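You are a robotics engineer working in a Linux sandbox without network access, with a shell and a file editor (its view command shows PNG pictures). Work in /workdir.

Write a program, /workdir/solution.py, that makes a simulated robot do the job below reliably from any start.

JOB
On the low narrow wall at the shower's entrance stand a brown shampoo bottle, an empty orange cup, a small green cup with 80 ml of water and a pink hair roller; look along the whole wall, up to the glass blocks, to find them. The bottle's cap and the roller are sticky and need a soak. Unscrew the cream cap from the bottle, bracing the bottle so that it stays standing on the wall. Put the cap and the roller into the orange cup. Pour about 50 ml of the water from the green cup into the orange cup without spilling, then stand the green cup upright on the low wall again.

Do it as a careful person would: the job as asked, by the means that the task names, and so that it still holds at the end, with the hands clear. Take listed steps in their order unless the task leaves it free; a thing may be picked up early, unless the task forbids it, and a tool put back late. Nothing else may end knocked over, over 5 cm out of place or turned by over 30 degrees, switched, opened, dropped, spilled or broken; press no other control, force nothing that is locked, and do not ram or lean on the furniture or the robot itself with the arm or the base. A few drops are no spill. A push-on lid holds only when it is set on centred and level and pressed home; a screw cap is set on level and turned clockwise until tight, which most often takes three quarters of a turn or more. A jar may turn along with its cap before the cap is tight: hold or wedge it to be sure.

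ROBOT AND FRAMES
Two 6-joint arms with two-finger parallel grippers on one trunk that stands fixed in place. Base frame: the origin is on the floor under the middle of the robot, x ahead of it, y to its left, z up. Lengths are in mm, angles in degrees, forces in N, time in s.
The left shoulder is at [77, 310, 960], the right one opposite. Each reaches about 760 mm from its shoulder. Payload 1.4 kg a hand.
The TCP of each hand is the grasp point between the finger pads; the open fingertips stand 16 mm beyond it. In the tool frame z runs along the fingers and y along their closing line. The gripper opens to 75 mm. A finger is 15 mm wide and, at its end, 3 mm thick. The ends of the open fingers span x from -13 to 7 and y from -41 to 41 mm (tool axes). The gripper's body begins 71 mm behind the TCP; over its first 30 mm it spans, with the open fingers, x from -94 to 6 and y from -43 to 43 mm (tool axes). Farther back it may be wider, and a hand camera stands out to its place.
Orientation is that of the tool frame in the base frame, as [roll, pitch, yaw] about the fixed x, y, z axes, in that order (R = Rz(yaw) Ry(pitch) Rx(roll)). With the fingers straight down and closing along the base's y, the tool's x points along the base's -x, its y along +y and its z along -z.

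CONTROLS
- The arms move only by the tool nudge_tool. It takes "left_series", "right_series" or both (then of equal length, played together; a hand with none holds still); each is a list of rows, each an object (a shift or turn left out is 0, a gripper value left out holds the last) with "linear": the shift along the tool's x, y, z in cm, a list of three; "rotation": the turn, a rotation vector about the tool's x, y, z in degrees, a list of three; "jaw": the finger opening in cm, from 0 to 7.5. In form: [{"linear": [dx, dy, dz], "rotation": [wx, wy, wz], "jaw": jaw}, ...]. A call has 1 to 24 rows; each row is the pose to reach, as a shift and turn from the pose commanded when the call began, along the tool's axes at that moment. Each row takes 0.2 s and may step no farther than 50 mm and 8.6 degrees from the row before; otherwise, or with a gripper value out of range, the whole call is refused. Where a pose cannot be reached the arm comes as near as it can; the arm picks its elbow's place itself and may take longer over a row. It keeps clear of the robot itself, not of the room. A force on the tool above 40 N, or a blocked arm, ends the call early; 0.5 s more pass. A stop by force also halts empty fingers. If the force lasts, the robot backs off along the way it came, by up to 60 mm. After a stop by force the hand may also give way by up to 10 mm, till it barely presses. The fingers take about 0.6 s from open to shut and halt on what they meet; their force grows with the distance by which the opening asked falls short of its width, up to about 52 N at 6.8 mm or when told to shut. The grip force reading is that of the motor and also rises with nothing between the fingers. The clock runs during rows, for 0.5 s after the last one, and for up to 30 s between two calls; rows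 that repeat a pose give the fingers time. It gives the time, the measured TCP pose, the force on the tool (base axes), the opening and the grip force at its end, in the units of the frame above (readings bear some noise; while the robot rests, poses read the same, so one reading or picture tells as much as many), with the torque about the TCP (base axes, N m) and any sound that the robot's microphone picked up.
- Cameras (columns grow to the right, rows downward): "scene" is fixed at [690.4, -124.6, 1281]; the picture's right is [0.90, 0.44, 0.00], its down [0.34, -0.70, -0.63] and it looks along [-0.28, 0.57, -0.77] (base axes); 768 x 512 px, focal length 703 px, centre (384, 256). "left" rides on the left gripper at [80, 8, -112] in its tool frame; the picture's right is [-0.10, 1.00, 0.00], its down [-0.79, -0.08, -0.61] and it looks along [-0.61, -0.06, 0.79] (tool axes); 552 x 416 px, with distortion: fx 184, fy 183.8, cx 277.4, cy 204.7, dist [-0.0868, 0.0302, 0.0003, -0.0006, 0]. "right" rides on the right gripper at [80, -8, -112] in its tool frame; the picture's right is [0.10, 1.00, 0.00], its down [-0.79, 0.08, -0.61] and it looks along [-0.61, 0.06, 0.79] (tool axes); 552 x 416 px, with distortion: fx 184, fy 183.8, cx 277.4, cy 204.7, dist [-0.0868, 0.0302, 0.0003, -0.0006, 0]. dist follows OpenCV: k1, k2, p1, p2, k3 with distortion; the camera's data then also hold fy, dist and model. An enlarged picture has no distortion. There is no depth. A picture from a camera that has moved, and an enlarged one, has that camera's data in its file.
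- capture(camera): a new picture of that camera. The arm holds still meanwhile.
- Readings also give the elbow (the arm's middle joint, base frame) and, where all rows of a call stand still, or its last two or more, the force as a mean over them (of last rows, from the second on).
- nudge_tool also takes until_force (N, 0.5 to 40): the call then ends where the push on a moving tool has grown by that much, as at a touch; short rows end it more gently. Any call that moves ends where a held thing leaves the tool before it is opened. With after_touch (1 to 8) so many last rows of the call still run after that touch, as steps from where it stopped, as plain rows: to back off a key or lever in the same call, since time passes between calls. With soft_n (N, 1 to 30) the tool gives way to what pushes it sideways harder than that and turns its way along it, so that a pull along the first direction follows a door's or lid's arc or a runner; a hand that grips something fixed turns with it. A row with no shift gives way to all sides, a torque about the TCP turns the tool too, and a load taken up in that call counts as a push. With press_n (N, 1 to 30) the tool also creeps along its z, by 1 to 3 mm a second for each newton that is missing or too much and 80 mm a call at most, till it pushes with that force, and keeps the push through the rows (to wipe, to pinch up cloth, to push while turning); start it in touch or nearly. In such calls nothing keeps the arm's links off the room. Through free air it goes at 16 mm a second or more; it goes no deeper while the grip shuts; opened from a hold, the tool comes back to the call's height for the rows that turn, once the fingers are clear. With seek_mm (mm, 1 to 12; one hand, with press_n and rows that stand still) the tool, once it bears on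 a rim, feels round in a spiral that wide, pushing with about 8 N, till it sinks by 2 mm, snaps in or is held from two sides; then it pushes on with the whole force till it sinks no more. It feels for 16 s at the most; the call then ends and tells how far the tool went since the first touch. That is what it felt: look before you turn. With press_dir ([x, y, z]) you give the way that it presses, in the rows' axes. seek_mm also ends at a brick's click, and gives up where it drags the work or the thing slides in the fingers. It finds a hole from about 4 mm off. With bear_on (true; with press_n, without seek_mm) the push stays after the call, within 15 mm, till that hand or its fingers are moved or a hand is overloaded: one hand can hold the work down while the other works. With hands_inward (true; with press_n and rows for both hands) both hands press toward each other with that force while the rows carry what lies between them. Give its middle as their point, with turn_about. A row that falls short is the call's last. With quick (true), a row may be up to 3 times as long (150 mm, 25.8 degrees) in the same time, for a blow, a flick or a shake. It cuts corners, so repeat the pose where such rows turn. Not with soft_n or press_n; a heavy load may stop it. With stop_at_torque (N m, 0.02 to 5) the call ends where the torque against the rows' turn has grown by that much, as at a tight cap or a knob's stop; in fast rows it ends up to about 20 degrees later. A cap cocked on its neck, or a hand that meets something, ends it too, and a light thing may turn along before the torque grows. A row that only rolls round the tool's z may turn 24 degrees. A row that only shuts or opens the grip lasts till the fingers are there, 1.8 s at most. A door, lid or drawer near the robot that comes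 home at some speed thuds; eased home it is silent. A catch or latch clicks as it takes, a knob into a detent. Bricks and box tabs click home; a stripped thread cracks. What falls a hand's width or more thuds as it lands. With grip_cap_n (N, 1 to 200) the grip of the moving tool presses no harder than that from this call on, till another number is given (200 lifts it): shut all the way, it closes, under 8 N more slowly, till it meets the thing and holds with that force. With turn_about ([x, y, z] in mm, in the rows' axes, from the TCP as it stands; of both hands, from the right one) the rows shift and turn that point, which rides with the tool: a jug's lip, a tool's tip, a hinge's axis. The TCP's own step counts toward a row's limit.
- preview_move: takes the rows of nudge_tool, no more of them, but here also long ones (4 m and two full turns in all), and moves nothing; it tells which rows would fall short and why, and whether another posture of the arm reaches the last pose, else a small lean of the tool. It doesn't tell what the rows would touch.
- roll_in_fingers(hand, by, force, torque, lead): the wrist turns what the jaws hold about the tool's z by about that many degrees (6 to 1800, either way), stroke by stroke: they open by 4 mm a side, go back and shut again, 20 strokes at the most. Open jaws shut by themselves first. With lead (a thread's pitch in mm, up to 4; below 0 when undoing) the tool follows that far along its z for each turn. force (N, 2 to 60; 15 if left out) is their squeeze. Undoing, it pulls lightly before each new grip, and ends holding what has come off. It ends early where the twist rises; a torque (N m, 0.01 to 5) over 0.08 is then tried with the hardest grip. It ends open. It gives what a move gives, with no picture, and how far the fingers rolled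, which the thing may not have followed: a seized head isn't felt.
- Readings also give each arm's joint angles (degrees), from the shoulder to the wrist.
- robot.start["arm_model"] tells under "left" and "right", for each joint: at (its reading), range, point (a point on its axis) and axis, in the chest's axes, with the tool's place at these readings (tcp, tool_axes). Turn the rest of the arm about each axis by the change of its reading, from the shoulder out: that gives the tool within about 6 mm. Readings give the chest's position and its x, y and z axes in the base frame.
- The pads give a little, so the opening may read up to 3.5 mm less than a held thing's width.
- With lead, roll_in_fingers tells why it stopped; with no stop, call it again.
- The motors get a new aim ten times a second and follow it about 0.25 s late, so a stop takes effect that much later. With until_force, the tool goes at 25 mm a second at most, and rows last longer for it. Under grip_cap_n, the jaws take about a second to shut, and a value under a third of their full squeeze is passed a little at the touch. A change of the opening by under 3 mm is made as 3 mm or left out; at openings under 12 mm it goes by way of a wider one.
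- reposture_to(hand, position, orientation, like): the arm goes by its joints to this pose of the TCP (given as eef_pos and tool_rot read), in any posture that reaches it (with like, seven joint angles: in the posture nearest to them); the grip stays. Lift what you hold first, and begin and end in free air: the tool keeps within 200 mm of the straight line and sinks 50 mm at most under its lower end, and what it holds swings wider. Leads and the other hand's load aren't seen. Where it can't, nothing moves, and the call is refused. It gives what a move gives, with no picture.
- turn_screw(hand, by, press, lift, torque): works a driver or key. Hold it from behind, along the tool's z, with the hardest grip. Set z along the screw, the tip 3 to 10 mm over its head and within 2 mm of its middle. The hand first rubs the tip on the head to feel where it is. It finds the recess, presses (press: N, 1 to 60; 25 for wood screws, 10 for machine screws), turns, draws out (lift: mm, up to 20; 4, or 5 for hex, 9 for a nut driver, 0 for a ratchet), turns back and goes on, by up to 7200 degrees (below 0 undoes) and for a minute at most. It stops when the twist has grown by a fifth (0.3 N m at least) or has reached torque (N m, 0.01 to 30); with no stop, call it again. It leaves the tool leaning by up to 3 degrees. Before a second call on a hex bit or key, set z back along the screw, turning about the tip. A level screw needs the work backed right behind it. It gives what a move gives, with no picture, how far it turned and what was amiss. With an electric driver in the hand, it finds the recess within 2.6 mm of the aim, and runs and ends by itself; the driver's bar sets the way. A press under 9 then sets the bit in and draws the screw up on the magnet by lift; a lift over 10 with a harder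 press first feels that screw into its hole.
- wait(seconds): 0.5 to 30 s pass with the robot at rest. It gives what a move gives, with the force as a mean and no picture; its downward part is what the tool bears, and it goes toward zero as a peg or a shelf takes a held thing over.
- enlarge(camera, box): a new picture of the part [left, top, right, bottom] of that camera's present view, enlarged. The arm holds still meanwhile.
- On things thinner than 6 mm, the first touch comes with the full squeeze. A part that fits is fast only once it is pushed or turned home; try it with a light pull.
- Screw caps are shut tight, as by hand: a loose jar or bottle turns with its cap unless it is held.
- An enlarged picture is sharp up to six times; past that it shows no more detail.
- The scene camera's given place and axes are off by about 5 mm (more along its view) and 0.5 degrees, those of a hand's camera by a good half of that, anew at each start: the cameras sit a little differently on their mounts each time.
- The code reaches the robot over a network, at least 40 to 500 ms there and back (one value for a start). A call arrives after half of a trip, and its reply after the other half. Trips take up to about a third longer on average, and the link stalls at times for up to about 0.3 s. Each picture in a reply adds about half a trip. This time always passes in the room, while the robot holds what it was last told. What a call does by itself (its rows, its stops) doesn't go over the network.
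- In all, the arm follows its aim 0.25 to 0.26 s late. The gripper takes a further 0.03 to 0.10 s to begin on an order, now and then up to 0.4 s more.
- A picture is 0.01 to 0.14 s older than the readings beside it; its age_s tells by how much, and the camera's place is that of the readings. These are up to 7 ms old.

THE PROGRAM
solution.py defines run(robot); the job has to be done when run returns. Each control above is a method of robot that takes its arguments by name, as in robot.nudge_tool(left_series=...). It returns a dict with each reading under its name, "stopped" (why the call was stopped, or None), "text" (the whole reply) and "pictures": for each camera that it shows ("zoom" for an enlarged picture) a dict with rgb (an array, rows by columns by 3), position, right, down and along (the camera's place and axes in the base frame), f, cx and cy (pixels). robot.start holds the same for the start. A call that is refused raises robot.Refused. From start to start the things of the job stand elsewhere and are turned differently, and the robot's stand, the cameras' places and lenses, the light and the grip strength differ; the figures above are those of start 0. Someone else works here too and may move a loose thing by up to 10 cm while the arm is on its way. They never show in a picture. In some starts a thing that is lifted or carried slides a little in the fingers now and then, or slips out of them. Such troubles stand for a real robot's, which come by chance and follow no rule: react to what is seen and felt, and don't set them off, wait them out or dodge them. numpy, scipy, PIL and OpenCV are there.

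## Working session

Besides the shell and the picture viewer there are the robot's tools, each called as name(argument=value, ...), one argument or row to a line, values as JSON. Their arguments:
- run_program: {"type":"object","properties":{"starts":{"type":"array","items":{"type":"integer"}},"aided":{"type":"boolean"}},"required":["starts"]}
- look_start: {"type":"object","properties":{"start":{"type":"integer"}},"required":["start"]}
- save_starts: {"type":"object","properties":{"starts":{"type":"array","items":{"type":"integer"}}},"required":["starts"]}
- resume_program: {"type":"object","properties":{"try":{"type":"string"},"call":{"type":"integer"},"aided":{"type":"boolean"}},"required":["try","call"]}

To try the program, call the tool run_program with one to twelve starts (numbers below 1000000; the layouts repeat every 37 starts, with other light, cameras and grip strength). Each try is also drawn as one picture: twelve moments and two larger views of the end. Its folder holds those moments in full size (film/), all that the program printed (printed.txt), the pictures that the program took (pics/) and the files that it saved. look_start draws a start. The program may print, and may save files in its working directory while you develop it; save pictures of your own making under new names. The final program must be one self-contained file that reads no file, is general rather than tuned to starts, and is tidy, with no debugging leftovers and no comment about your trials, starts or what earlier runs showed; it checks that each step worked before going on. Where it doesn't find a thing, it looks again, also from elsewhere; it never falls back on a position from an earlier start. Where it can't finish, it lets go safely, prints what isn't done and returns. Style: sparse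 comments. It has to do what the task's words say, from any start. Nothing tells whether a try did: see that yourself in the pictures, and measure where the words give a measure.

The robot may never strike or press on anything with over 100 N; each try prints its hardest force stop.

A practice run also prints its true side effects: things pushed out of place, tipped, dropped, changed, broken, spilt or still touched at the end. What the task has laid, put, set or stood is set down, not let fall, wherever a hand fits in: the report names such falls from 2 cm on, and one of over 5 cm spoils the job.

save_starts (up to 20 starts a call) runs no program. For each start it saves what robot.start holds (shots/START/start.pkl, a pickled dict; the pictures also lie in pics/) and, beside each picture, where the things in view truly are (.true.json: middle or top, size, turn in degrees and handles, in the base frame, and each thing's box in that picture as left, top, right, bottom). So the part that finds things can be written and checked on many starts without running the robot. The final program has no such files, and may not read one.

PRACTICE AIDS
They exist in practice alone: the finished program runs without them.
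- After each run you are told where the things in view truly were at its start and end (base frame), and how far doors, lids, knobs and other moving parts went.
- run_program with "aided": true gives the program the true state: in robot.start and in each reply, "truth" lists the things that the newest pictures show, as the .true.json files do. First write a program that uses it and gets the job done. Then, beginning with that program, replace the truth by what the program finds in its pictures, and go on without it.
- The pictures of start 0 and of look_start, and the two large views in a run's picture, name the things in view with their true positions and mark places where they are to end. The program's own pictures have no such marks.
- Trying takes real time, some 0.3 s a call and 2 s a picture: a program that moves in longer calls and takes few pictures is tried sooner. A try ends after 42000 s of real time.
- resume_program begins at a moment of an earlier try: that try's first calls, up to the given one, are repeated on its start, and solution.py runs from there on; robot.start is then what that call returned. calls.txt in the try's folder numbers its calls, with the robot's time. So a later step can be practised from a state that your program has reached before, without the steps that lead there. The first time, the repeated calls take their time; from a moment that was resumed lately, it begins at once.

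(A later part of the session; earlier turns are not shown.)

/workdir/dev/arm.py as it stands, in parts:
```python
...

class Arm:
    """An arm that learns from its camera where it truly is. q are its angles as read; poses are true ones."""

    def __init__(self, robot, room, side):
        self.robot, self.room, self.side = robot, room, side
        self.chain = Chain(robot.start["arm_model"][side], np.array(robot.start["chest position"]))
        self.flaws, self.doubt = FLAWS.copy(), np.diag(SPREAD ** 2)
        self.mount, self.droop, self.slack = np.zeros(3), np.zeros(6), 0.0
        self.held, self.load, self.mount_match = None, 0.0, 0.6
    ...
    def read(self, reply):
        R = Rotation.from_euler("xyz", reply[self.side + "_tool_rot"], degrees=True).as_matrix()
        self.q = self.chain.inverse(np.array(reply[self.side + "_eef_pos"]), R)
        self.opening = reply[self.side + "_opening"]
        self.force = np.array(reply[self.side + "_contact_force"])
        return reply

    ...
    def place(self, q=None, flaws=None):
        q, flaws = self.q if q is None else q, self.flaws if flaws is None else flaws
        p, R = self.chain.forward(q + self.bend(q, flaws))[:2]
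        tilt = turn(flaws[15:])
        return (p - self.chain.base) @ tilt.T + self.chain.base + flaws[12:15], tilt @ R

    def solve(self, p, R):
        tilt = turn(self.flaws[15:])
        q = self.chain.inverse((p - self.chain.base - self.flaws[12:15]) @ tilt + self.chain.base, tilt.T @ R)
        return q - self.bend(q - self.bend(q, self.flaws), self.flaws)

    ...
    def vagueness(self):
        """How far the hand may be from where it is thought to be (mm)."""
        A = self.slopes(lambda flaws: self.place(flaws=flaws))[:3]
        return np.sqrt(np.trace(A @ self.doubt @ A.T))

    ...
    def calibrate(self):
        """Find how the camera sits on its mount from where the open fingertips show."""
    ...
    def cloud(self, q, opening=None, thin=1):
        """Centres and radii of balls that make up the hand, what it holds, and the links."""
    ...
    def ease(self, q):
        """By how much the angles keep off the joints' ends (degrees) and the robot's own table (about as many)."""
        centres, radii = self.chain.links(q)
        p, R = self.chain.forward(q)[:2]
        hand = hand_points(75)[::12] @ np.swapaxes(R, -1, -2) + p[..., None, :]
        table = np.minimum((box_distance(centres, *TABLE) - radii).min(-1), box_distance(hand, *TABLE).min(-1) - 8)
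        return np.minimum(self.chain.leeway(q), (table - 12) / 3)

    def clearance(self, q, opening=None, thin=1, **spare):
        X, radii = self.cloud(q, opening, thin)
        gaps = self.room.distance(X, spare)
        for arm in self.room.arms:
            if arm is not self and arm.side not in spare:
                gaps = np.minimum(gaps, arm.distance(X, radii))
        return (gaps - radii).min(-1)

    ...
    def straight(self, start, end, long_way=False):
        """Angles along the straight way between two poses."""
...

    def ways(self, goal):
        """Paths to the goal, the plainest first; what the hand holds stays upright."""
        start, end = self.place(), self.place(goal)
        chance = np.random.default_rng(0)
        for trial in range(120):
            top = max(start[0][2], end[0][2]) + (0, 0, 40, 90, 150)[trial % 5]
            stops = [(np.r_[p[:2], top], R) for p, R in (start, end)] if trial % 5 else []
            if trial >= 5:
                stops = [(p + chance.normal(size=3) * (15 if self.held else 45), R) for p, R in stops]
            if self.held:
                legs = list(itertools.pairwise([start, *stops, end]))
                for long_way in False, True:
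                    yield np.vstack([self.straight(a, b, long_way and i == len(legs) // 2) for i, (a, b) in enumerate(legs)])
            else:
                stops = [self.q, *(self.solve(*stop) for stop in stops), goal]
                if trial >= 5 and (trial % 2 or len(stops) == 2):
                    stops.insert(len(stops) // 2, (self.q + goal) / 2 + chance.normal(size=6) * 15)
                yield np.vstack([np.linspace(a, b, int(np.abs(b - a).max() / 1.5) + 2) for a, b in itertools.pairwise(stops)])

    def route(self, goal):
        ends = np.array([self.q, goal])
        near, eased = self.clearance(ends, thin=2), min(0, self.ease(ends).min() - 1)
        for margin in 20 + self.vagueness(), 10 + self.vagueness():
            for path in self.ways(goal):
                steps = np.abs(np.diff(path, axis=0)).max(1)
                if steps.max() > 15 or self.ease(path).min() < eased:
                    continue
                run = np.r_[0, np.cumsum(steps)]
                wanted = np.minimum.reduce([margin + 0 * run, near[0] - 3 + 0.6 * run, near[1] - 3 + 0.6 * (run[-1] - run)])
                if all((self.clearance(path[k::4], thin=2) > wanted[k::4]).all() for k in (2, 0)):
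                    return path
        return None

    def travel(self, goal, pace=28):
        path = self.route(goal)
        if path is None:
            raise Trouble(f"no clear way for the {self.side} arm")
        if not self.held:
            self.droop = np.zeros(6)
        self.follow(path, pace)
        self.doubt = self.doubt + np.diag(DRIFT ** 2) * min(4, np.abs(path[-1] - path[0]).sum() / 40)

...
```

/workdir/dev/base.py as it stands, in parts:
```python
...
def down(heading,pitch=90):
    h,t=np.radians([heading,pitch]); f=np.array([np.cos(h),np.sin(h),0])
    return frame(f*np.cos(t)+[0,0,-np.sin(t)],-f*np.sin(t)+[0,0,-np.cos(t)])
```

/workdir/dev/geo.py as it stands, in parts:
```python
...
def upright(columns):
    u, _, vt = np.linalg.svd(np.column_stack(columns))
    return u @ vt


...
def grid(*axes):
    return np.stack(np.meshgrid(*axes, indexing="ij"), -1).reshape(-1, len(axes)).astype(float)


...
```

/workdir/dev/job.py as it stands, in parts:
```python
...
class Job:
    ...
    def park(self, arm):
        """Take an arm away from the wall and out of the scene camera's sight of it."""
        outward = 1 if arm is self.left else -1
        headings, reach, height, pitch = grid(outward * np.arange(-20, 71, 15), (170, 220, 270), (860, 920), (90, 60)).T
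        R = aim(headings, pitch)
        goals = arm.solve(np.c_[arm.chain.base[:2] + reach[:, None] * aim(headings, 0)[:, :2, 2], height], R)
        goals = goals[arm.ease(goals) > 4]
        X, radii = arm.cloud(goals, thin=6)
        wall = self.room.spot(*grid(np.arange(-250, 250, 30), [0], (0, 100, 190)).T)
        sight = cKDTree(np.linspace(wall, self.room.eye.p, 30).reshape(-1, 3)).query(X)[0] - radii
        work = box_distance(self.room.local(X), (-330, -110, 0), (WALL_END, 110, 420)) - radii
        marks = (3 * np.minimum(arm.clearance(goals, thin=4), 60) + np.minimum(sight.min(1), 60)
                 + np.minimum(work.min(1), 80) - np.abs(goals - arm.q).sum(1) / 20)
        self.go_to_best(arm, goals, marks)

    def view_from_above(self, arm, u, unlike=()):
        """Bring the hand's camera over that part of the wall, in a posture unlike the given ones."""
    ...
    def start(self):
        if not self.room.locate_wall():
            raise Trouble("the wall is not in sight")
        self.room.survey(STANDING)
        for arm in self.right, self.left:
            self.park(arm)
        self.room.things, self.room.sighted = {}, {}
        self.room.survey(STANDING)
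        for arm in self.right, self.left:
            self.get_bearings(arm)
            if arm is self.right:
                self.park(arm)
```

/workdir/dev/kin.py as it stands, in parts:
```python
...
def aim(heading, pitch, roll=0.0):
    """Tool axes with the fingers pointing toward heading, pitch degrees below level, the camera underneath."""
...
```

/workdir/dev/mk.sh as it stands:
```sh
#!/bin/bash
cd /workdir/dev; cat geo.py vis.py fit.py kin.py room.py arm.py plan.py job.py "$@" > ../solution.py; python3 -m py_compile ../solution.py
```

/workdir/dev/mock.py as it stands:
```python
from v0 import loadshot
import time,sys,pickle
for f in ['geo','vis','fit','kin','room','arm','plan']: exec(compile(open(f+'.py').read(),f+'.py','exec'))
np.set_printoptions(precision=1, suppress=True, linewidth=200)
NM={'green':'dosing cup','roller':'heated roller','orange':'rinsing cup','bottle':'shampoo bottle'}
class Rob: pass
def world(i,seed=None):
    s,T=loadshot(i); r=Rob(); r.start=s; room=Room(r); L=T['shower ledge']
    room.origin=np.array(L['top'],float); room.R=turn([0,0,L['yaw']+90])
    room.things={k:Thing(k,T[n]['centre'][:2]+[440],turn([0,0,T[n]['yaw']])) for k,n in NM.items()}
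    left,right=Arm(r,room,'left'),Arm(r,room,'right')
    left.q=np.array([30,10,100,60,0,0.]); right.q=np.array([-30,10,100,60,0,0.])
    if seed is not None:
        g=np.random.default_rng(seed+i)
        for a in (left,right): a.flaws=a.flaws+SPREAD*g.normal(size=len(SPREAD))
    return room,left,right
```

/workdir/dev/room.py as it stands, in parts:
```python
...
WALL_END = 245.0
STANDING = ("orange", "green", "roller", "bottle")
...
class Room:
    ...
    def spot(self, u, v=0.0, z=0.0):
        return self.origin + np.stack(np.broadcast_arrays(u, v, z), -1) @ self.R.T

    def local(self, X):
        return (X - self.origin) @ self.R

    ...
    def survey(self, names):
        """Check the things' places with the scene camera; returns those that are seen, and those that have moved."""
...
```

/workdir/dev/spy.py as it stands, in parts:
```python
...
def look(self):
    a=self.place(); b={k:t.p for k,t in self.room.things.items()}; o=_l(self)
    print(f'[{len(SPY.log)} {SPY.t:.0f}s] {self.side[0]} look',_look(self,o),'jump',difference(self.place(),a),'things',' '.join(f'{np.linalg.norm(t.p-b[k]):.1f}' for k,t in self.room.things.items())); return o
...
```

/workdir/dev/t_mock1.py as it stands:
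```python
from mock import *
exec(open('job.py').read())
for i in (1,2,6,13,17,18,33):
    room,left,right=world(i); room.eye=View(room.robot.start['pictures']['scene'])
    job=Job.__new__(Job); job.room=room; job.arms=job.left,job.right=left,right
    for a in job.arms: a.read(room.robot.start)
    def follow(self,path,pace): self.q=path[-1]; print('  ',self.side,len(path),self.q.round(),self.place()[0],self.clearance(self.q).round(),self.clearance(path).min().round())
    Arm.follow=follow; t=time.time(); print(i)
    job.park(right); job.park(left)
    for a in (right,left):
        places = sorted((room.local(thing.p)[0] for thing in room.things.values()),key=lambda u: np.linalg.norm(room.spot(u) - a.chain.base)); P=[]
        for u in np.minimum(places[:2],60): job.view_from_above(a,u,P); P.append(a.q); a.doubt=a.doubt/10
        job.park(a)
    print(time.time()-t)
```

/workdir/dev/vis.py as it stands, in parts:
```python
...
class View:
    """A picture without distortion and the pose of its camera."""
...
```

```bash
cd /workdir/dev && python3 - <<'E'
s=open('arm.py').read()
a=s.index("    def ways(self, goal):"); b=s.index("    def travel(")
s=s[:a]+'''    def ways(self, goal):
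        """Plain paths to the goal: direct, or up, across and down. What the hand holds stays upright."""
        start, end = self.place(), self.place(goal)
        for inward, rise in itertools.product((0, 25, 50), (None, 0, 20, 45, 80, 130)):
            stops = [] if rise is None else [
                (np.r_[p[:2], max(start[0][2], end[0][2]) + rise] + inward * self.room.R[:, 1], R) for p, R in (start, end)]
            legs = list(itertools.pairwise([start, *stops, end]))
            if not self.held:
                yield chained([self.q, *(self.solve(*stop) for stop in stops), goal])
            for long_way in (False, True) if self.held else ():
                yield np.vstack([self.straight(a, b, long_way and i == len(legs) // 2) for i, (a, b) in enumerate(legs)])

    def route(self, goal):
        ends = np.array([self.q, goal])
        near, eased = self.clearance(ends, thin=2), min(1, self.ease(ends).min() - 1)

        def free(path, margin):
            apart = np.abs(path[:, None] - ends).max(-1)
            good = self.ease(path) > eased
            if good.any():
                wanted = np.minimum(margin, (near - 3 + 0.6 * apart[good]).min(1))
                good[good] = self.clearance(path[good], thin=2) > wanted
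            return good

        for margin in np.array([18, 8]) + self.vagueness():
            for path in self.ways(goal):
                if np.abs(np.diff(path, axis=0)).max() < 15 and all(free(path[k::4], margin).all() for k in (2, 0)):
                    return path
            path = None if self.held else explore(self.q, goal, lambda q: free(q, margin), self.chain.low, self.chain.high)
            if path is not None:
                return path
        return None

'''+s[b:]
s=s.replace('''class Arm:''','''def chained(stops):
    return np.vstack([np.linspace(a, b, int(np.abs(b - a).max() / 1.5) + 2) for a, b in itertools.pairwise(stops)])


def explore(start, goal, free, low, high):
    """A path of angles, found by growing random trees from both ends till they meet; or None."""
    chance, trees = np.random.default_rng(0), ([[start]], [[goal]])
    for trial in range(250):
        target = np.clip(start + chance.random() * (goal - start) + chance.normal(size=6) * 35, low, high)
        branches = []
        for tree in trees[::1 if trial % 2 else -1]:
            branch = min(tree, key=lambda stops: np.abs(stops[-1] - target).sum())
            path = chained([branch[-1], target])
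            steps = np.argmin(np.r_[free(path), False])
            target = path[max(steps - 1, 0)]
            branches.append(branch + [target])
            if steps > 2:
                tree.append(branches[-1])
        if steps == len(path):
            first, second = branches[::1 if trial % 2 else -1]
            stops = list(chained(first + second[-2::-1])[:-1]) + [goal]
            for _ in range(40):
                i, j = sorted(chance.integers(len(stops), size=2))
                cut = chained([stops[i], stops[j]])
                if j > i + 2 and free(cut).all():
                    stops[i:j + 1] = cut
            return np.array(stops)
    return None


class Arm:''')
open('arm.py','w').write(s)
E
sed -i 's/(1,2,6,13,17,18,33)/(1,6,7,13,17,29,33,35)/' t_mock1.py; python3 t_mock1.py 2>&1 | tail -90; ./mk.sh spy.py e6.py
```

```text
1
   right 36 [  5.  12. 107.  63.   0.  -0.] [ 329.  -276.5  920. ] 260.0 241.0
   left 98 [ 70.   6. 128.  47.   1.  -0.] [135.2 506.7 860. ] 85.0 36.0
   right 38 [ 31.  49. 111.   8.  16.  -2.] [350. -74. 690.] 170.0 170.0
   right 47 [52. 75. 43. 62.  1.  0.] [350.  76. 730.] 169.0 153.0
   right 44 [  5.  12. 107.  63.   0.  -0.] [ 329.  -276.5  920. ] 260.0 160.0
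   left 198 [ -6.  37. 121.  23.  -0. -44.] [350. 240. 730.] 80.0 50.0
   left 49 [-15.  23. 149.  -9. -10.  28.] [300. 228. 730.] 87.0 80.0
   left 112 [ 70. -10. 145.  15.   1.   0.] [152.3 553.7 860. ] 81.0 27.0
19.956238508224487
6
   right 35 [  5.  12. 107.  63.   0.  -0.] [ 329.1 -276.6  920. ] 260.0 240.0
   left 56 [ 70.  16. 116.  49.   1.  -0.] [152.4 553.6 860. ] 67.0 23.0
   right 45 [ 53.  34. 128.  -2.  -1. -45.] [300. -41. 730.] 218.0 208.0
   right 47 [50. 66. 73. 24. 10. 23.] [350. 109. 690.] 140.0 140.0
   right 37 [  5.  12. 107.  63.   0.  -0.] [ 329.1 -276.6  920. ] 260.0 140.0
   left 147 [ -7.  38. 120.  24.  -0. -35.] [350. 240. 730.] 89.0 42.0
   left 60 [  3.  23. 149.  -3. -16.  53.] [300. 300. 730.] 65.0 64.0
   left 98 [ 70. -10. 145.  15.   1.   0.] [152.4 553.6 860. ] 81.0 20.0
21.5385320186615
7
   right 53 [-25.  12. 107.  63.  -0.   0.] [ 304.8 -414.   920. ] 271.0 210.0
   left 39 [ 70.   6. 128.  47.   1.  -0.] [135.3 506.8 860. ] 85.0 35.0
   right 52 [ 35.  25. 150. -12.   7. -68.] [ 300. -158.  730.] 216.0 209.0
   right 62 [46. 58. 90. 15. 10. 22.] [350.  57. 690.] 142.0 142.0
   right 48 [-25.  16. 116.  49.  -0.   0.] [ 304.8 -414.   860. ] 251.0 140.0
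   left 148 [-13.  36. 125.  21.  -0. -82.] [350. 190. 730.] 76.0 31.0
   left 111 [-29.  36. 125.  21.  -1.  82.] [350. 190. 730.] 85.0 66.0
   left 175 [ 70.   1. 118.  62.   1.  -0.] [135.3 506.8 920. ] 85.0 22.0
52.68906378746033
13
   right 35 [  5.  12. 107.  63.   0.  -0.] [ 329.  -276.4  920. ] 217.0 199.0
   left 101 [ 69. -29. 142.  37.   1.  -0.] [135.2 506.8 920. ] 48.0 43.0
   right 46 [ 38.  40. 131.  -4.  15. -47.] [300. -97. 690.] 179.0 153.0
   right 38 [ 59.  59.  76.  46.   1. -36.] [300.  53. 730.] 179.0 155.0
   right 38 [  5.  12. 107.  63.   0.  -0.] [ 329.  -276.4  920. ] 217.0 146.0
   left 98 [-13.  33. 131.  18.  -0.  -9.] [300. 240. 730.] 88.0 31.0
   left 59 [-15.  21. 158. -15. -10.  78.] [300. 252. 730.] 43.0 43.0
   left 119 [ 69. -29. 142.  37.   1.  -0.] [135.2 506.8 920. ] 48.0 23.0
33.72867202758789
17
   right 36 [ 20.  12. 107.  63.   0.  -0.] [ 313.8 -207.6  920. ] 71.0 71.0
   left 17 [ 25.  12. 107.  63.   0.  -0.] [304.8 414.2 920. ] 244.0 170.0
   right 36 [ 61.  64.  78.  19.  -1. -45.] [339.1 127.1 690. ] 179.0 62.0
   right 44 [ 57.  86.  35.  22. -14.  19.] [430.6 218.6 690. ] 142.0 141.0
   right 51 [ 20.  12. 107.  63.   0.  -0.] [ 313.8 -207.6  920. ] 71.0 53.0
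   left 52 [-17.  39. 137. -13.  -8.  23.] [346.1 204.9 690. ] 156.0 156.0
   left 39 [-9. 57. 81. 43. -0. 36.] [473. 261. 730.] 179.0 143.0
   left 32 [ 25.  12. 107.  63.   0.  -0.] [304.8 414.2 920. ] 244.0 179.0
0.783599853515625
29
   right 43 [-25.  12. 107.  63.  -0.   0.] [ 304.7 -414.2  920. ] 271.0 217.0
   left 137 [ 70.   6. 128.  47.   1.  -0.] [135.2 506.6 860. ] 85.0 13.0
   right 52 [ 32.  24. 152. -13.   7. -69.] [ 300. -174.  730.] 211.0 211.0
   right 46 [ 28.  48. 115.   7.  16.  -2.] [350. -94. 690.] 141.0 141.0
   right 37 [-25.  16. 115.  50.  -0.   0.] [ 304.7 -414.2  860. ] 252.0 141.0
Traceback (most recent call last):
  File "/workdir/dev/t_mock1.py", line 12, in <module>
    for u in np.minimum(places[:2],60): job.view_from_above(a,u,P); P.append(a.q); a.doubt=a.doubt/10
                                        ~~~~~~~~~~~~~~~~~~~^^^^^^^
  File "<string>", line 50, in view_from_above
  File "<string>", line 19, in go_to_best
mock.Trouble: no clear way for the left arm
```

```bash
cd /workdir/dev && python3 - <<'E'
s=open('job.py').read()
a=s.index("        outward = 1"); b=s.index("        X, radii = arm.cloud(goals, thin=6)")
s=s[:a]+'''        outward = 1 if arm is self.left else -1
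        headings, reach, height, pitch, roll = grid(
            outward * np.arange(-50, 41, 15), (170, 220, 270), (880, 950, 1020), (90, 60), (-60, 0, 60)).T
        p = np.c_[arm.chain.base[:2] + reach[:, None] * aim(headings, 0)[:, :2, 2], height]
        goals = arm.solve(p, aim(headings, pitch, roll))
        goals = goals[(arm.ease(goals) > 4) & (self.room.local(p)[:, 0] < WALL_END - 60)]
'''+s[b:]
s=s.replace("""        self.room.survey(STANDING)
        for arm in self.right, self.left:
            self.park(arm)
""","""        self.room.survey(STANDING)
        for arm in self.right, self.left:
            arm.calibrate()
            arm.look()
            self.park(arm)
""")
open('job.py','w').write(s)
E
cat > t_mock1.py <<'E'
from mock import *
exec(open('job.py').read())
for i in range(37):
    room,left,right=world(i); room.eye=View(room.robot.start['pictures']['scene'])
    job=Job.__new__(Job); job.room=room; job.arms=job.left,job.right=left,right
    for a in job.arms: a.read(room.robot.start); a.doubt/=3
    out=[]
    def follow(self,path,pace): self.q=path[-1]; out.append(f'{self.side[0]}{len(path)}:{self.clearance(path).min():.0f}')
    Arm.follow=follow; t=time.time(); p0=left.place()[0]; c0=left.clearance(left.q)
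    try:
        job.park(right); job.park(left); out.append(str(left.place()[0].round()))
        for a in (right,left):
            places = sorted((room.local(thing.p)[0] for thing in room.things.values()),key=lambda u: np.linalg.norm(room.spot(u) - a.chain.base)); P=[]
            for u in np.minimum(places[:2],60): job.view_from_above(a,u,P); P.append(a.q); a.doubt=a.doubt/10
            job.park(a)
    except Trouble as e: out.append(str(e))
    print(i,p0.round(),round(c0),*out,f'{time.time()-t:.1f}s')
E
python3 t_mock1.py 2>&1 | tail -90; ./mk.sh spy.py e6.py
```

```text
0 [306. 472. 835.] 219 r23:184 l16:199 [267. 474. 880.] r66:161 r77:140 r46:140 l46:140 l35:138 l46:179 1.6s
1 [263. 330. 809.] 36 r39:274 l19:36 [ 329.  276. 1020.] r48:170 r42:153 r45:177 l40:60 l142:63 l51:100 1.3s
2 [338. 396. 777.] 20 r38:274 l32:20 [ 326.  347. 1020.] r41:213 r63:140 r36:140 l40:60 l61:80 l40:78 0.9s
3 [391. 406. 796.] 10 r29:256 l37:10 [ 326.  347. 1020.] r67:172 r32:133 r43:136 l40:60 l110:78 l37:80 1.3s
4 [276. 285. 838.] 31 r41:274 l17:31 [ 314.  208. 1020.] r48:174 r49:139 r61:22 l40:90 l106:90 l51:93 1.2s
5 [272. 287. 859.] 29 r39:274 l15:29 [ 314.  208. 1020.] r46:180 r28:41 r58:21 l40:98 l68:86 l52:94 2.0s
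6 [189. 625. 801.] 23 r38:274 l112:23 [ 329.  276. 1020.] r65:218 r47:140 r57:78 l39:32 l60:64 l40:89 8.9s
7 [172. 527. 819.] 35 r38:241 l80:34 [ 314.  208. 1020.] r82:216 r62:142 r52:67 l42:61 l68:80 l52:94 9.1s
8 [238. 319. 859.] 46 r42:274 l18:46 [ 329.  276. 1020.] r41:210 r63:140 r36:140 l40:60 l37:65 l39:87 1.1s
9 [239. 317. 867.] 50 r47:253 l18:50 [ 329.  277. 1020.] r41:210 r63:140 r37:140 l40:63 l48:67 l39:87 0.9s
10 [328. 353. 865.] 12 r42:274 l23:12 [ 329.  277. 1020.] r46:178 r32:129 r57:56 l40:60 l31:65 l39:102 1.4s
11 [190. 630. 806.] 21 r47:256 l101:21 [ 329.  276. 1020.] r40:214 r63:140 r36:140 l39:33 l66:66 l40:80 9.5s
12 [230. 321. 841.] 45 r39:233 l21:45 [ 329.  276. 1020.] r44:205 r63:140 r38:140 l40:60 l110:63 l38:81 1.5s
13 [232. 324. 848.] 43 r38:286 l21:43 [ 329.  277. 1020.] r67:179 r38:155 r54:179 l34:86 l72:71 l41:79 1.3s
14 [278. 345. 864.] 71 r29:220 l16:60 [ 326.  347. 1020.] r46:204 r63:140 r41:140 l37:60 l37:78 l44:84 1.0s
15 [237. 316. 876.] 50 r41:274 l17:50 [ 329.  276. 1020.] r39:210 r63:140 r38:140 l40:60 l110:64 l38:99 1.4s
16 [385. 108. 806.] 61 r43:237 l21:61 [281. 145. 880.] r55:179 r85:179 r45:179 l37:81 l58:42 l51:29 1.2s
17 [393. 406. 814.] 170 r24:141 l18:170 [305. 414. 950.] r66:140 r44:141 r54:142 l56:156 l39:143 l35:179 1.2s
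18 [376. 454. 823.] 89 r37:245 l40:89 [281. 145. 950.] r54:180 r60:179 r39:87 l39:79 l59:51 l58:21 2.2s
19 [225. 327. 795.] 39 r44:231 l26:39 [ 329.  276. 1020.] r47:178 r54:50 r49:50 l40:60 l31:65 l39:114 1.3s
20 [370. 470. 865.] 102 r36:258 l42:98 [281. 145. 880.] r53:157 r123:143 r50:143 l31:77 l54:101 l54:71 1.0s
21 [270. 289. 777.] 26 r36:274 l24:26 [ 314.  208. 1020.] r66:169 r32:47 r53:21 l40:98 l69:78 l51:100 2.1s
22 [276. 287. 788.] 78 r42:274 l23:78 [ 329.  276. 1020.] r48:178 r59:163 r47:159 l40:60 l37:65 l39:87 1.0s
23 [263. 293. 866.] 72 r36:274 l14:72 [ 329.  276. 1020.] r47:170 r56:159 r36:178 l40:60 l141:63 l50:91 1.1s
24 [235. 317. 848.] 50 r38:274 l19:50 [ 329.  276. 1020.] r41:202 r63:140 r38:140 l40:60 l110:63 l38:81 1.1s
25 [223. 330. 850.] 86 r28:222 l21:60 [ 326.  347. 1020.] r45:209 r63:140 r37:140 l40:60 l55:89 l40:80 1.6s
26 [327.  89. 786.] 81 r29:247 l18:81 [281. 145. 880.] r42:181 r106:153 r41:153 l36:60 l58:67 l48:61 1.1s
27 [252. 306. 799.] 59 r37:274 l21:59 [ 329.  276. 1020.] r47:178 r53:160 r63:178 l40:60 l66:65 l41:100 1.3s
28 [283. 281. 777.] 83 r40:274 l25:83 [ 329.  277. 1020.] r46:164 r31:154 r37:179 l40:60 l142:63 l50:137 1.1s
29 [344. 252. 855.] 13 r35:274 l25:13 [ 281.  145. 1020.] r81:211 r46:141 r44:141 l44:63 l38:63 l47:111 1.0s
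30 [314. 370. 841.] 45 r28:227 l23:45 [ 326.  347. 1020.] r45:211 r63:140 r37:140 l39:56 l56:70 l40:80 1.0s
31 [237. 316. 872.] 50 r44:240 l17:50 [ 329.  276. 1020.] r47:177 r61:141 r37:141 l40:60 l110:63 l38:81 1.0s
32 [297. 352. 844.] 15 r44:246 l20:15 [ 329.  277. 1020.] r45:171 r39:158 r58:179 l40:60 l141:62 l50:119 1.0s
33 [342. 513. 852.] 50 r35:256 l37:50 [314. 208. 950.] r39:185 r64:140 r44:140 l39:70 l59:84 l48:76 1.0s
34 [310. 247. 855.] 19 r47:233 l21:19 [ 281.  145. 1020.] r45:163 r35:158 r52:179 l44:63 l61:63 l44:67 1.3s
35 [143. 634. 840.] 71 r44:266 l127:33 [ 281.  145. 1020.] r81:216 r48:183 r37:58 l43:50 l122:63 l49:71 5.8s
36 [293. 406. 811.] 10 r28:240 l24:10 [ 326.  347. 1020.] r66:207 r47:141 r48:141 l56:48 l141:79 l44:88 1.4s
```

run_program(
  starts=[1],
  aided=true,
)

```text
start 1: the program ran to its end; ended at 179 s after 115 calls; force stops 0; side effects: none; picture: runs/009_start1/film.png
truly, at the start (base frame, mm): shampoo bottle middle [351.0, 266.0, 521.0], turned -117.0 degrees; shampoo bottle cap middle [351.0, 266.0, 615.0], turned -117.0 degrees; rinsing cup middle [348.0, 76.0, 488.0], turned 55.0 degrees; heated roller middle [354.0, -14.0, 470.0], turned 17.0 degrees; dosing cup middle [350.0, 168.0, 470.0], turned 0.0 degrees; shower ledge top [350.0, 180.0, 440.0], turned 0.0 degrees
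truly, at the end (base frame, mm): shampoo bottle middle [363.0, 267.0, 521.0], turned 137.0 degrees; shampoo bottle cap middle [363.0, 267.0, 615.0], turned 179.0 degrees; rinsing cup middle [348.0, 76.0, 488.0], turned 55.0 degrees; heated roller middle [354.0, -14.0, 470.0], turned 17.0 degrees; dosing cup middle [350.0, 168.0, 470.0], turned 0.0 degrees; shower ledge top [350.0, 180.0, 440.0], turned 0.0 degrees
1, 250, 616] y31 t3
    [0.14, -0.44, -0.16] [-1.3 -2.5 19.1] [ 11.7 -11.6  -0.4] 4 bottle[377, 245, 522] y46 t4 cap[375, 251, 616] y46 t4
    [0.2, -0.53, -0.11] [-1.1 -3.5 21.5] [ 15.4 -13.3  -0.5] 19 bottle[382, 246, 523] y61 t4 cap[378, 252, 616] y61 t5
[81 128s cpu0.0] l line [352.2 262.6 621. ] miss [-0.1  0.8  0.5  0.3  0.2 -0.1] F [-2.9  1.8  3.5]
[82 128s] l look o0.92/24 g0.50/11 r1.00/7 b0.08/8 vague 1.5 jump [-0.1 -0.2 -0.4 -0.1 -0.  -0. ] things 0.0 0.0 0.0 0.0
[84 130s cpu0.0] l line [352.2 262.6 621. ] miss [ 0.4 -0.8 -0.   0.  -0.1 -0.2] F [-2.1  0.1 -1.2]
jaw 29.5 bottle[371, 257, 523] y62 t3 cap[367, 252, 616] y62 t3
press 45 [-4.1  2.3 33.8] [10.9  1.7 -2. ]
    [-0.47, -1.02, -0.19] [-3.7  0.1 32.9] [ 7.7 -1.4 -1.7] -27 bottle[374, 256, 522] y74 t2 cap[377, 255, 615] y74 t2
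    [0.16, -0.8, -0.27] [-1.6 -1.8 32.1] [ 7.7 -6.8 -2. ] -12 bottle[375, 253, 521] y89 t2 cap[379, 253, 615] y89 t2
    [0.41, -0.72, -0.19] [-1.2 -2.4 30.2] [ 11.6 -11.9  -2.4] 4 bottle[381, 251, 521] y104 t2 cap[383, 252, 615] y104 t2
    [0.6, -0.52, -0.2] [ 1.4 -3.  30.7] [ 17.6 -13.4  -2.1] 19 bottle[387, 252, 522] y120 t2 cap[388, 255, 615] y120 t2
[94 149s cpu0.0] l line [352.2 262.6 621. ] miss [-0.4  0.4  0.5  0.3  0.1 -0.3] F [ 0.3  1.  -2.2]
[95 149s] l look o0.88/23 g0.59/13 r1.00/6 b0.18/17 vague 1.6 jump [-0.   0.1 -0.   0.  -0.   0. ] things 0.0 0.0 0.0 0.0
[100 154s cpu0.0] l line [352.2 262.6 621. ] miss [ 1.2  0.2  0.5 -0.1  0.  -0.1] F [ 1.3 -0.8 -2.5]
jaw 30.8 bottle[366, 264, 522] y120 t4 cap[360, 260, 616] y121 t4
press 60 [-4.4  1.3 36.6] [ 9.8  4.3 -4.6]
    [-0.67, -1.05, -0.33] [-5.8  1.2 37.4] [ 3.4  3.5 -4.8] -27 bottle[367, 264, 521] y132 t0 cap[367, 264, 615] y133 t1
    [-0.08, -0.99, -0.32] [-3.1 -0.7 36.8] [ 2.  -0.2 -4.8] -12 bottle[367, 262, 521] y137 t0 cap[367, 262, 615] y148 t0
    [0.05, -1.05, -0.13] [-3.2  0.6 37.6] [ 2.  -1.8 -4.4] 4 bottle[367, 262, 521] y137 t0 cap[367, 262, 615] y163 t0
    [0.43, -0.96, -0.14] [-2.4  1.5 36.3] [ 2.6 -3.9 -4.1] 19 bottle[367, 262, 521] y137 t0 cap[367, 262, 615] y179 t0
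[112 175s cpu0.0] l line [352.2 262.6 621. ] miss [-0.1 -0.6  0.1 -0.2  0.2  0. ] F [ 1.2 -0.7 -2.7]
[113 175s] l look o0.92/24 g0.59/13 r0.86/6 b0.32/30 vague 1.6 jump [ 0.   0.6  0.3  0.1  0.  -0.1] things 0.0 0.0 0.0 0.0
[114 176s cpu0.0] l line [352.2 262.6 621. ] miss [ 0.1 -0.2  0.  -0.  -0.2 -0.1] F [ 1.5 -0.7 -1.9]
[115 179s cpu0.0] l line [352.2 262.6 681. ] miss [-0.3 -1.2 -0.6  0.   0.   0.2] F [ 1.4 -0.1 -2.9]
```

```bash
cd /workdir && head -62 runs/009_start1/printed.txt
```

```text
[2 0s cpu0.3]  survey unseen  moved {'orange', 'bottle', 'roller', 'green'}
[3 0s cpu0.1] r calibrate (array([ 0.8, -3.3, -2.3]), 0.96)
[4 0s] r look o0.97/31 g0.81/21 r1.00/20 b0.81/42 vague 2.9 jump [  5.1 -26.9  -1.3  -4.6   4.1   0.2] things 1.0 0.0 0.0 2.1
[5 6s cpu0.0] r travel q [46.  4. 92. 80.  1. 56.] err [0.16, -0.09, 0.44, -0.11, 0.06, -0.03]
[6 6s cpu0.1] l calibrate (array([-2. , -3.8,  3.4]), 0.94)
[7 6s] l look o0.90/35 g0.57/16 r1.00/16 b0.58/30 vague 3.6 jump [-5.7  1.9  4.2  1.5 -2.4 -1.7] things 0.5 0.0 0.0 0.0
[8 10s cpu0.0] l travel q [ -4. -12. 111.  55.  -1.  -0.] err [-0.12, -0.39, 0.03, 0.32, -0.28, 0.05]
[9 10s cpu0.3]  survey unseen  moved {'orange', 'bottle', 'roller', 'green'}
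[10 15s cpu0.0] r travel q [ 33.  47. 115.   0.  16.   1.] err [-0.32, 0.1, -0.02, 0.27, 0.07, -0.19]
[11 15s cpu0.1] r calibrate (array([ 0.5, -3. , -2.4]), 0.98)
[12 15s] r look o1.00/48 g0.93/14 r1.00/30 b0.96/48 vague 2.0 jump [ 2.7 -2.  -3.  -0.2  0.3 -0. ] things 0.8 0.0 0.0 1.5
[13 20s cpu0.0] r travel q [50. 62. 67. 45.  1. 68.] err [-0.07, -0.27, 0.5, -0.48, -0.12, -0.26]
[14 20s cpu0.1] r calibrate (array([ 0.5, -3. , -2.4]), 0.98)
[15 20s] r look o0.84/38 g0.95/37 r0.96/22 b0.84/77 vague 1.6 jump [-1.3  2.   0.7  0.1  0.2  0.1] things 0.9 0.5 0.0 0.7
[16 26s cpu0.0] r travel q [46.  3. 92. 79.  0. 56.] err [0.17, 0.38, -0.71, 0.36, -0.43, 0.41]
[17 30s cpu0.0] l travel q [  2.  26. 145.   1. -17.  52.] err [0.09, -0.07, -0.15, 0.56, 0.11, 0.18]
[18 30s cpu0.1] l calibrate (array([-1.8, -3.7,  3.7]), 0.97)
[19 30s] l look o0.68/17 g0.60/15 r0.00/0 b0.79/66 vague 2.2 jump [-0.5  1.2 -2.5  0.3 -0.1  0.1] things 0.0 0.0 0.0 0.4
[22 43s cpu0.1] l travel q [-26.  38. 146. -15.  11. -91.] err [-0.23, 0.17, 0.74, -0.98, 0.0, -0.28]
[23 43s cpu0.1] l calibrate (array([-1.8, -3.7,  3.7]), 0.97)
[24 43s] l look o0.87/68 g0.80/36 r0.00/0 b0.69/51 vague 1.7 jump [-0.2 -5.   0.7 -0.5 -0.  -0.1] things 1.4 0.9 0.0 0.7
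orange [349.7  70.8 440. ] -1.928393961890866e-11 orange[348, 76, 488] y55 t0
green [351.6 163.2 440. ] -1.2433822593708336e-09 green[350, 168, 470] y0 t0
roller [355.2 -19.9 440. ] 4.0464576013721125e-10 roller[354, -14, 470] y17 t0
bottle [353.7 263.1 440. ] 60.29882073843289 bottle[351, 266, 521] y-117 t0
stroke 320.0 470.0
[27 53s cpu0.0] l travel q [-10.  51. 114.  19.  -1.  29.] err [-0.19, 0.26, -0.24, 0.24, -0.01, 0.05]
[28 53s cpu0.2]  survey unseen  moved 
[29 53s] l look o0.85/22 g0.48/11 r1.00/9 b0.65/55 vague 1.9 jump [-0.2  1.5 -3.3  0.1 -0.  -0. ] things 0.0 0.0 0.0 1.8
[30 55s cpu0.0] l travel q [-10.  50. 114.  20.  -1.  28.] err [-0.05, 0.26, 0.17, -0.09, 0.09, -0.29]
[31 55s cpu0.2]  survey unseen  moved 
[32 56s cpu0.0] l line [352.3 262.  676. ] miss [ 0.3  0.6  0.6 -0.2  0.2  0.1] F [ 0.   0.1 -2.5]
[33 56s] l look o0.83/24 g0.52/12 r1.00/10 b0.63/52 vague 1.5 jump [-0.4  0.2 -0.1 -0.   0.1  0. ] things 0.0 0.0 0.0 0.3
[37 62s cpu0.0] l line [352.1 262.2 646. ] miss [ 0.9 -0.9  0.7 -0.2 -0.1 -0.1] F [-0.7  0.1 -2. ]
[38 62s] l look o0.89/25 g0.55/12 r1.00/9 b0.68/65 vague 1.4 jump [-0.4 -0.1  0.2 -0.   0.  -0.1] things 0.0 0.0 0.0 0.4
[41 66s cpu0.0] l line [352.2 262.6 621. ] miss [-0.7  0.6  0.4  0.3  0.5 -0.1] F [-0.6  0.6 -0.1]
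[42 66s] l look o0.92/24 g0.55/12 r1.00/6 b0.54/50 vague 1.3 jump [ 0.  -0.1 -0.3 -0.  -0.   0.1] things 0.0 0.0 0.0 0.0
[43 66s cpu0.2]  survey unseen  moved 
[44 68s cpu0.0] l line [352.2 262.6 621. ] miss [-0.5 -0.2 -0.7 -0.3  0.   0.5] F [ 1.2  0.3 -2.6]
jaw 29.9 bottle[351, 266, 521] y-117 t0 cap[350, 266, 615] y-117 t0
press 0 [-0.6 -0.2 -0.3] [-0.8  0.2  0.4]
    [0.07, 0.06, 0.03] [ 0.8 -1.4 -0.1] [1.5 0.2 1.7] -25 bottle[354, 264, 522] y-102 t1 cap[353, 264, 616] y-102 t1
    [0.0, 0.06, -0.02] [-1.5 -0.6 -0.8] [ 0.8 -0.2  2. ] -10 bottle[353, 264, 523] y-87 t1 cap[352, 264, 616] y-87 t1
    [0.01, -0.01, 0.02] [-3.7 -1.7  1.2] [2.8 0.5 1.8] 5 bottle[356, 264, 523] y-72 t1 cap[354, 264, 616] y-72 t1
    [0.0, 0.04, 0.02] [ 1.4 -0.4 -0.2] [3.5 1.3 1. ] 20 bottle[356, 266, 522] y-57 t1 cap[355, 265, 615] y-57 t1
[51 81s cpu0.0] l line [351.8 262.4 620.3] miss [-0.4 -0.4  0.4 -0.1 -0.   0.6] F [-0.9  1.1 -0.7]
[52 81s] l look o0.93/25 g0.59/13 r1.00/8 b0.17/16 vague 1.4 jump [-0.6  0.2  0.2  0.  -0.  -0. ] things 0.0 0.0 0.0 0.0
[57 87s cpu0.0] l line [352.2 262.6 621. ] miss [ 0.4 -0.6  0.1 -0.4 -0.2 -0.1] F [ 0.5 -0.7  1.4]
jaw 30.1 bottle[355, 265, 521] y-57 t2 cap[353, 263, 615] y-57 t2
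press 15 [-2.2  1.3 14.6] [ 2.  -0.5 -0.1]
    [-0.25, -0.3, -0.12] [-0.4  0.1 13.7] [-1.  -1.4 -0.3] -26 bottle[351, 263, 521] y-43 t1 cap[352, 262, 615] y-43 t1
    [-0.08, -0.33, -0.15] [-2.8 -0.7 13.9] [-2.6 -4.6 -0.5] -11 bottle[349, 258, 521] y-28 t1 cap[350, 258, 615] y-28 t1
    [-0.04, -0.22, -0.04] [-1.1 -2.1 12.4] [-0.7 -7.3 -0.3] 4 bottle[351, 253, 521] y-14 t1 cap[352, 255, 615] y-14 t1
    [0.09, -0.31, -0.15] [ 1.9 -1.5 12.9] [ 2.1 -9.5 -0.1] 19 bottle[354, 251, 521] y1 t1 cap[355, 253, 615] y2 t2
[68 106s cpu0.0] l line [352.2 262.6 621. ] miss [ 0.  -0.1 -0.6 -0.1  0.1 -0.2] F [-0.9 -0.1  2.4]
[69 106s] l look o0.85/23 g0.55/12 r1.00/7 b0.09/9 vague 1.5 jump [-0.2 -0.   0.2 -0.   0.   0. ] things 0.0 0.0 0.0 0.0
[71 109s cpu0.0] l line [352.2 262.6 621. ] miss [-0.   0.2 -0.7 -0.  -0.1  0.2] F [ 0.8  0.  -2.7]
jaw 29.9 bottle[359, 252, 522] y2 t3 cap[361, 257, 616] y2 t3
press 30 [-4.7  0.1 21.4] [ 4.7 -2.2 -0.5]
    [-0.07, -0.44, -0.16] [-4.5 -1.5 19.6] [ 5.  -8.1 -0.7] -26 bottle[366, 247, 522] y16 t2 cap[367, 250, 615] y16 t2
    [0.02, -0.57, -0.08] [-3.3 -2.8 21.1] [ 7.8 -9.8 -0.7] -10 bottle[371, 245, 522] y31 t3 cap[371, 250, 616] y31 t3
    [0.14, -0.44, -0.16] [-1.3 -2.5 19.1] [ 11.7 -11.6  -0.4] 4 bottle[377, 245, 522] y46 t4 cap[375, 251, 616] y46 t4
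```

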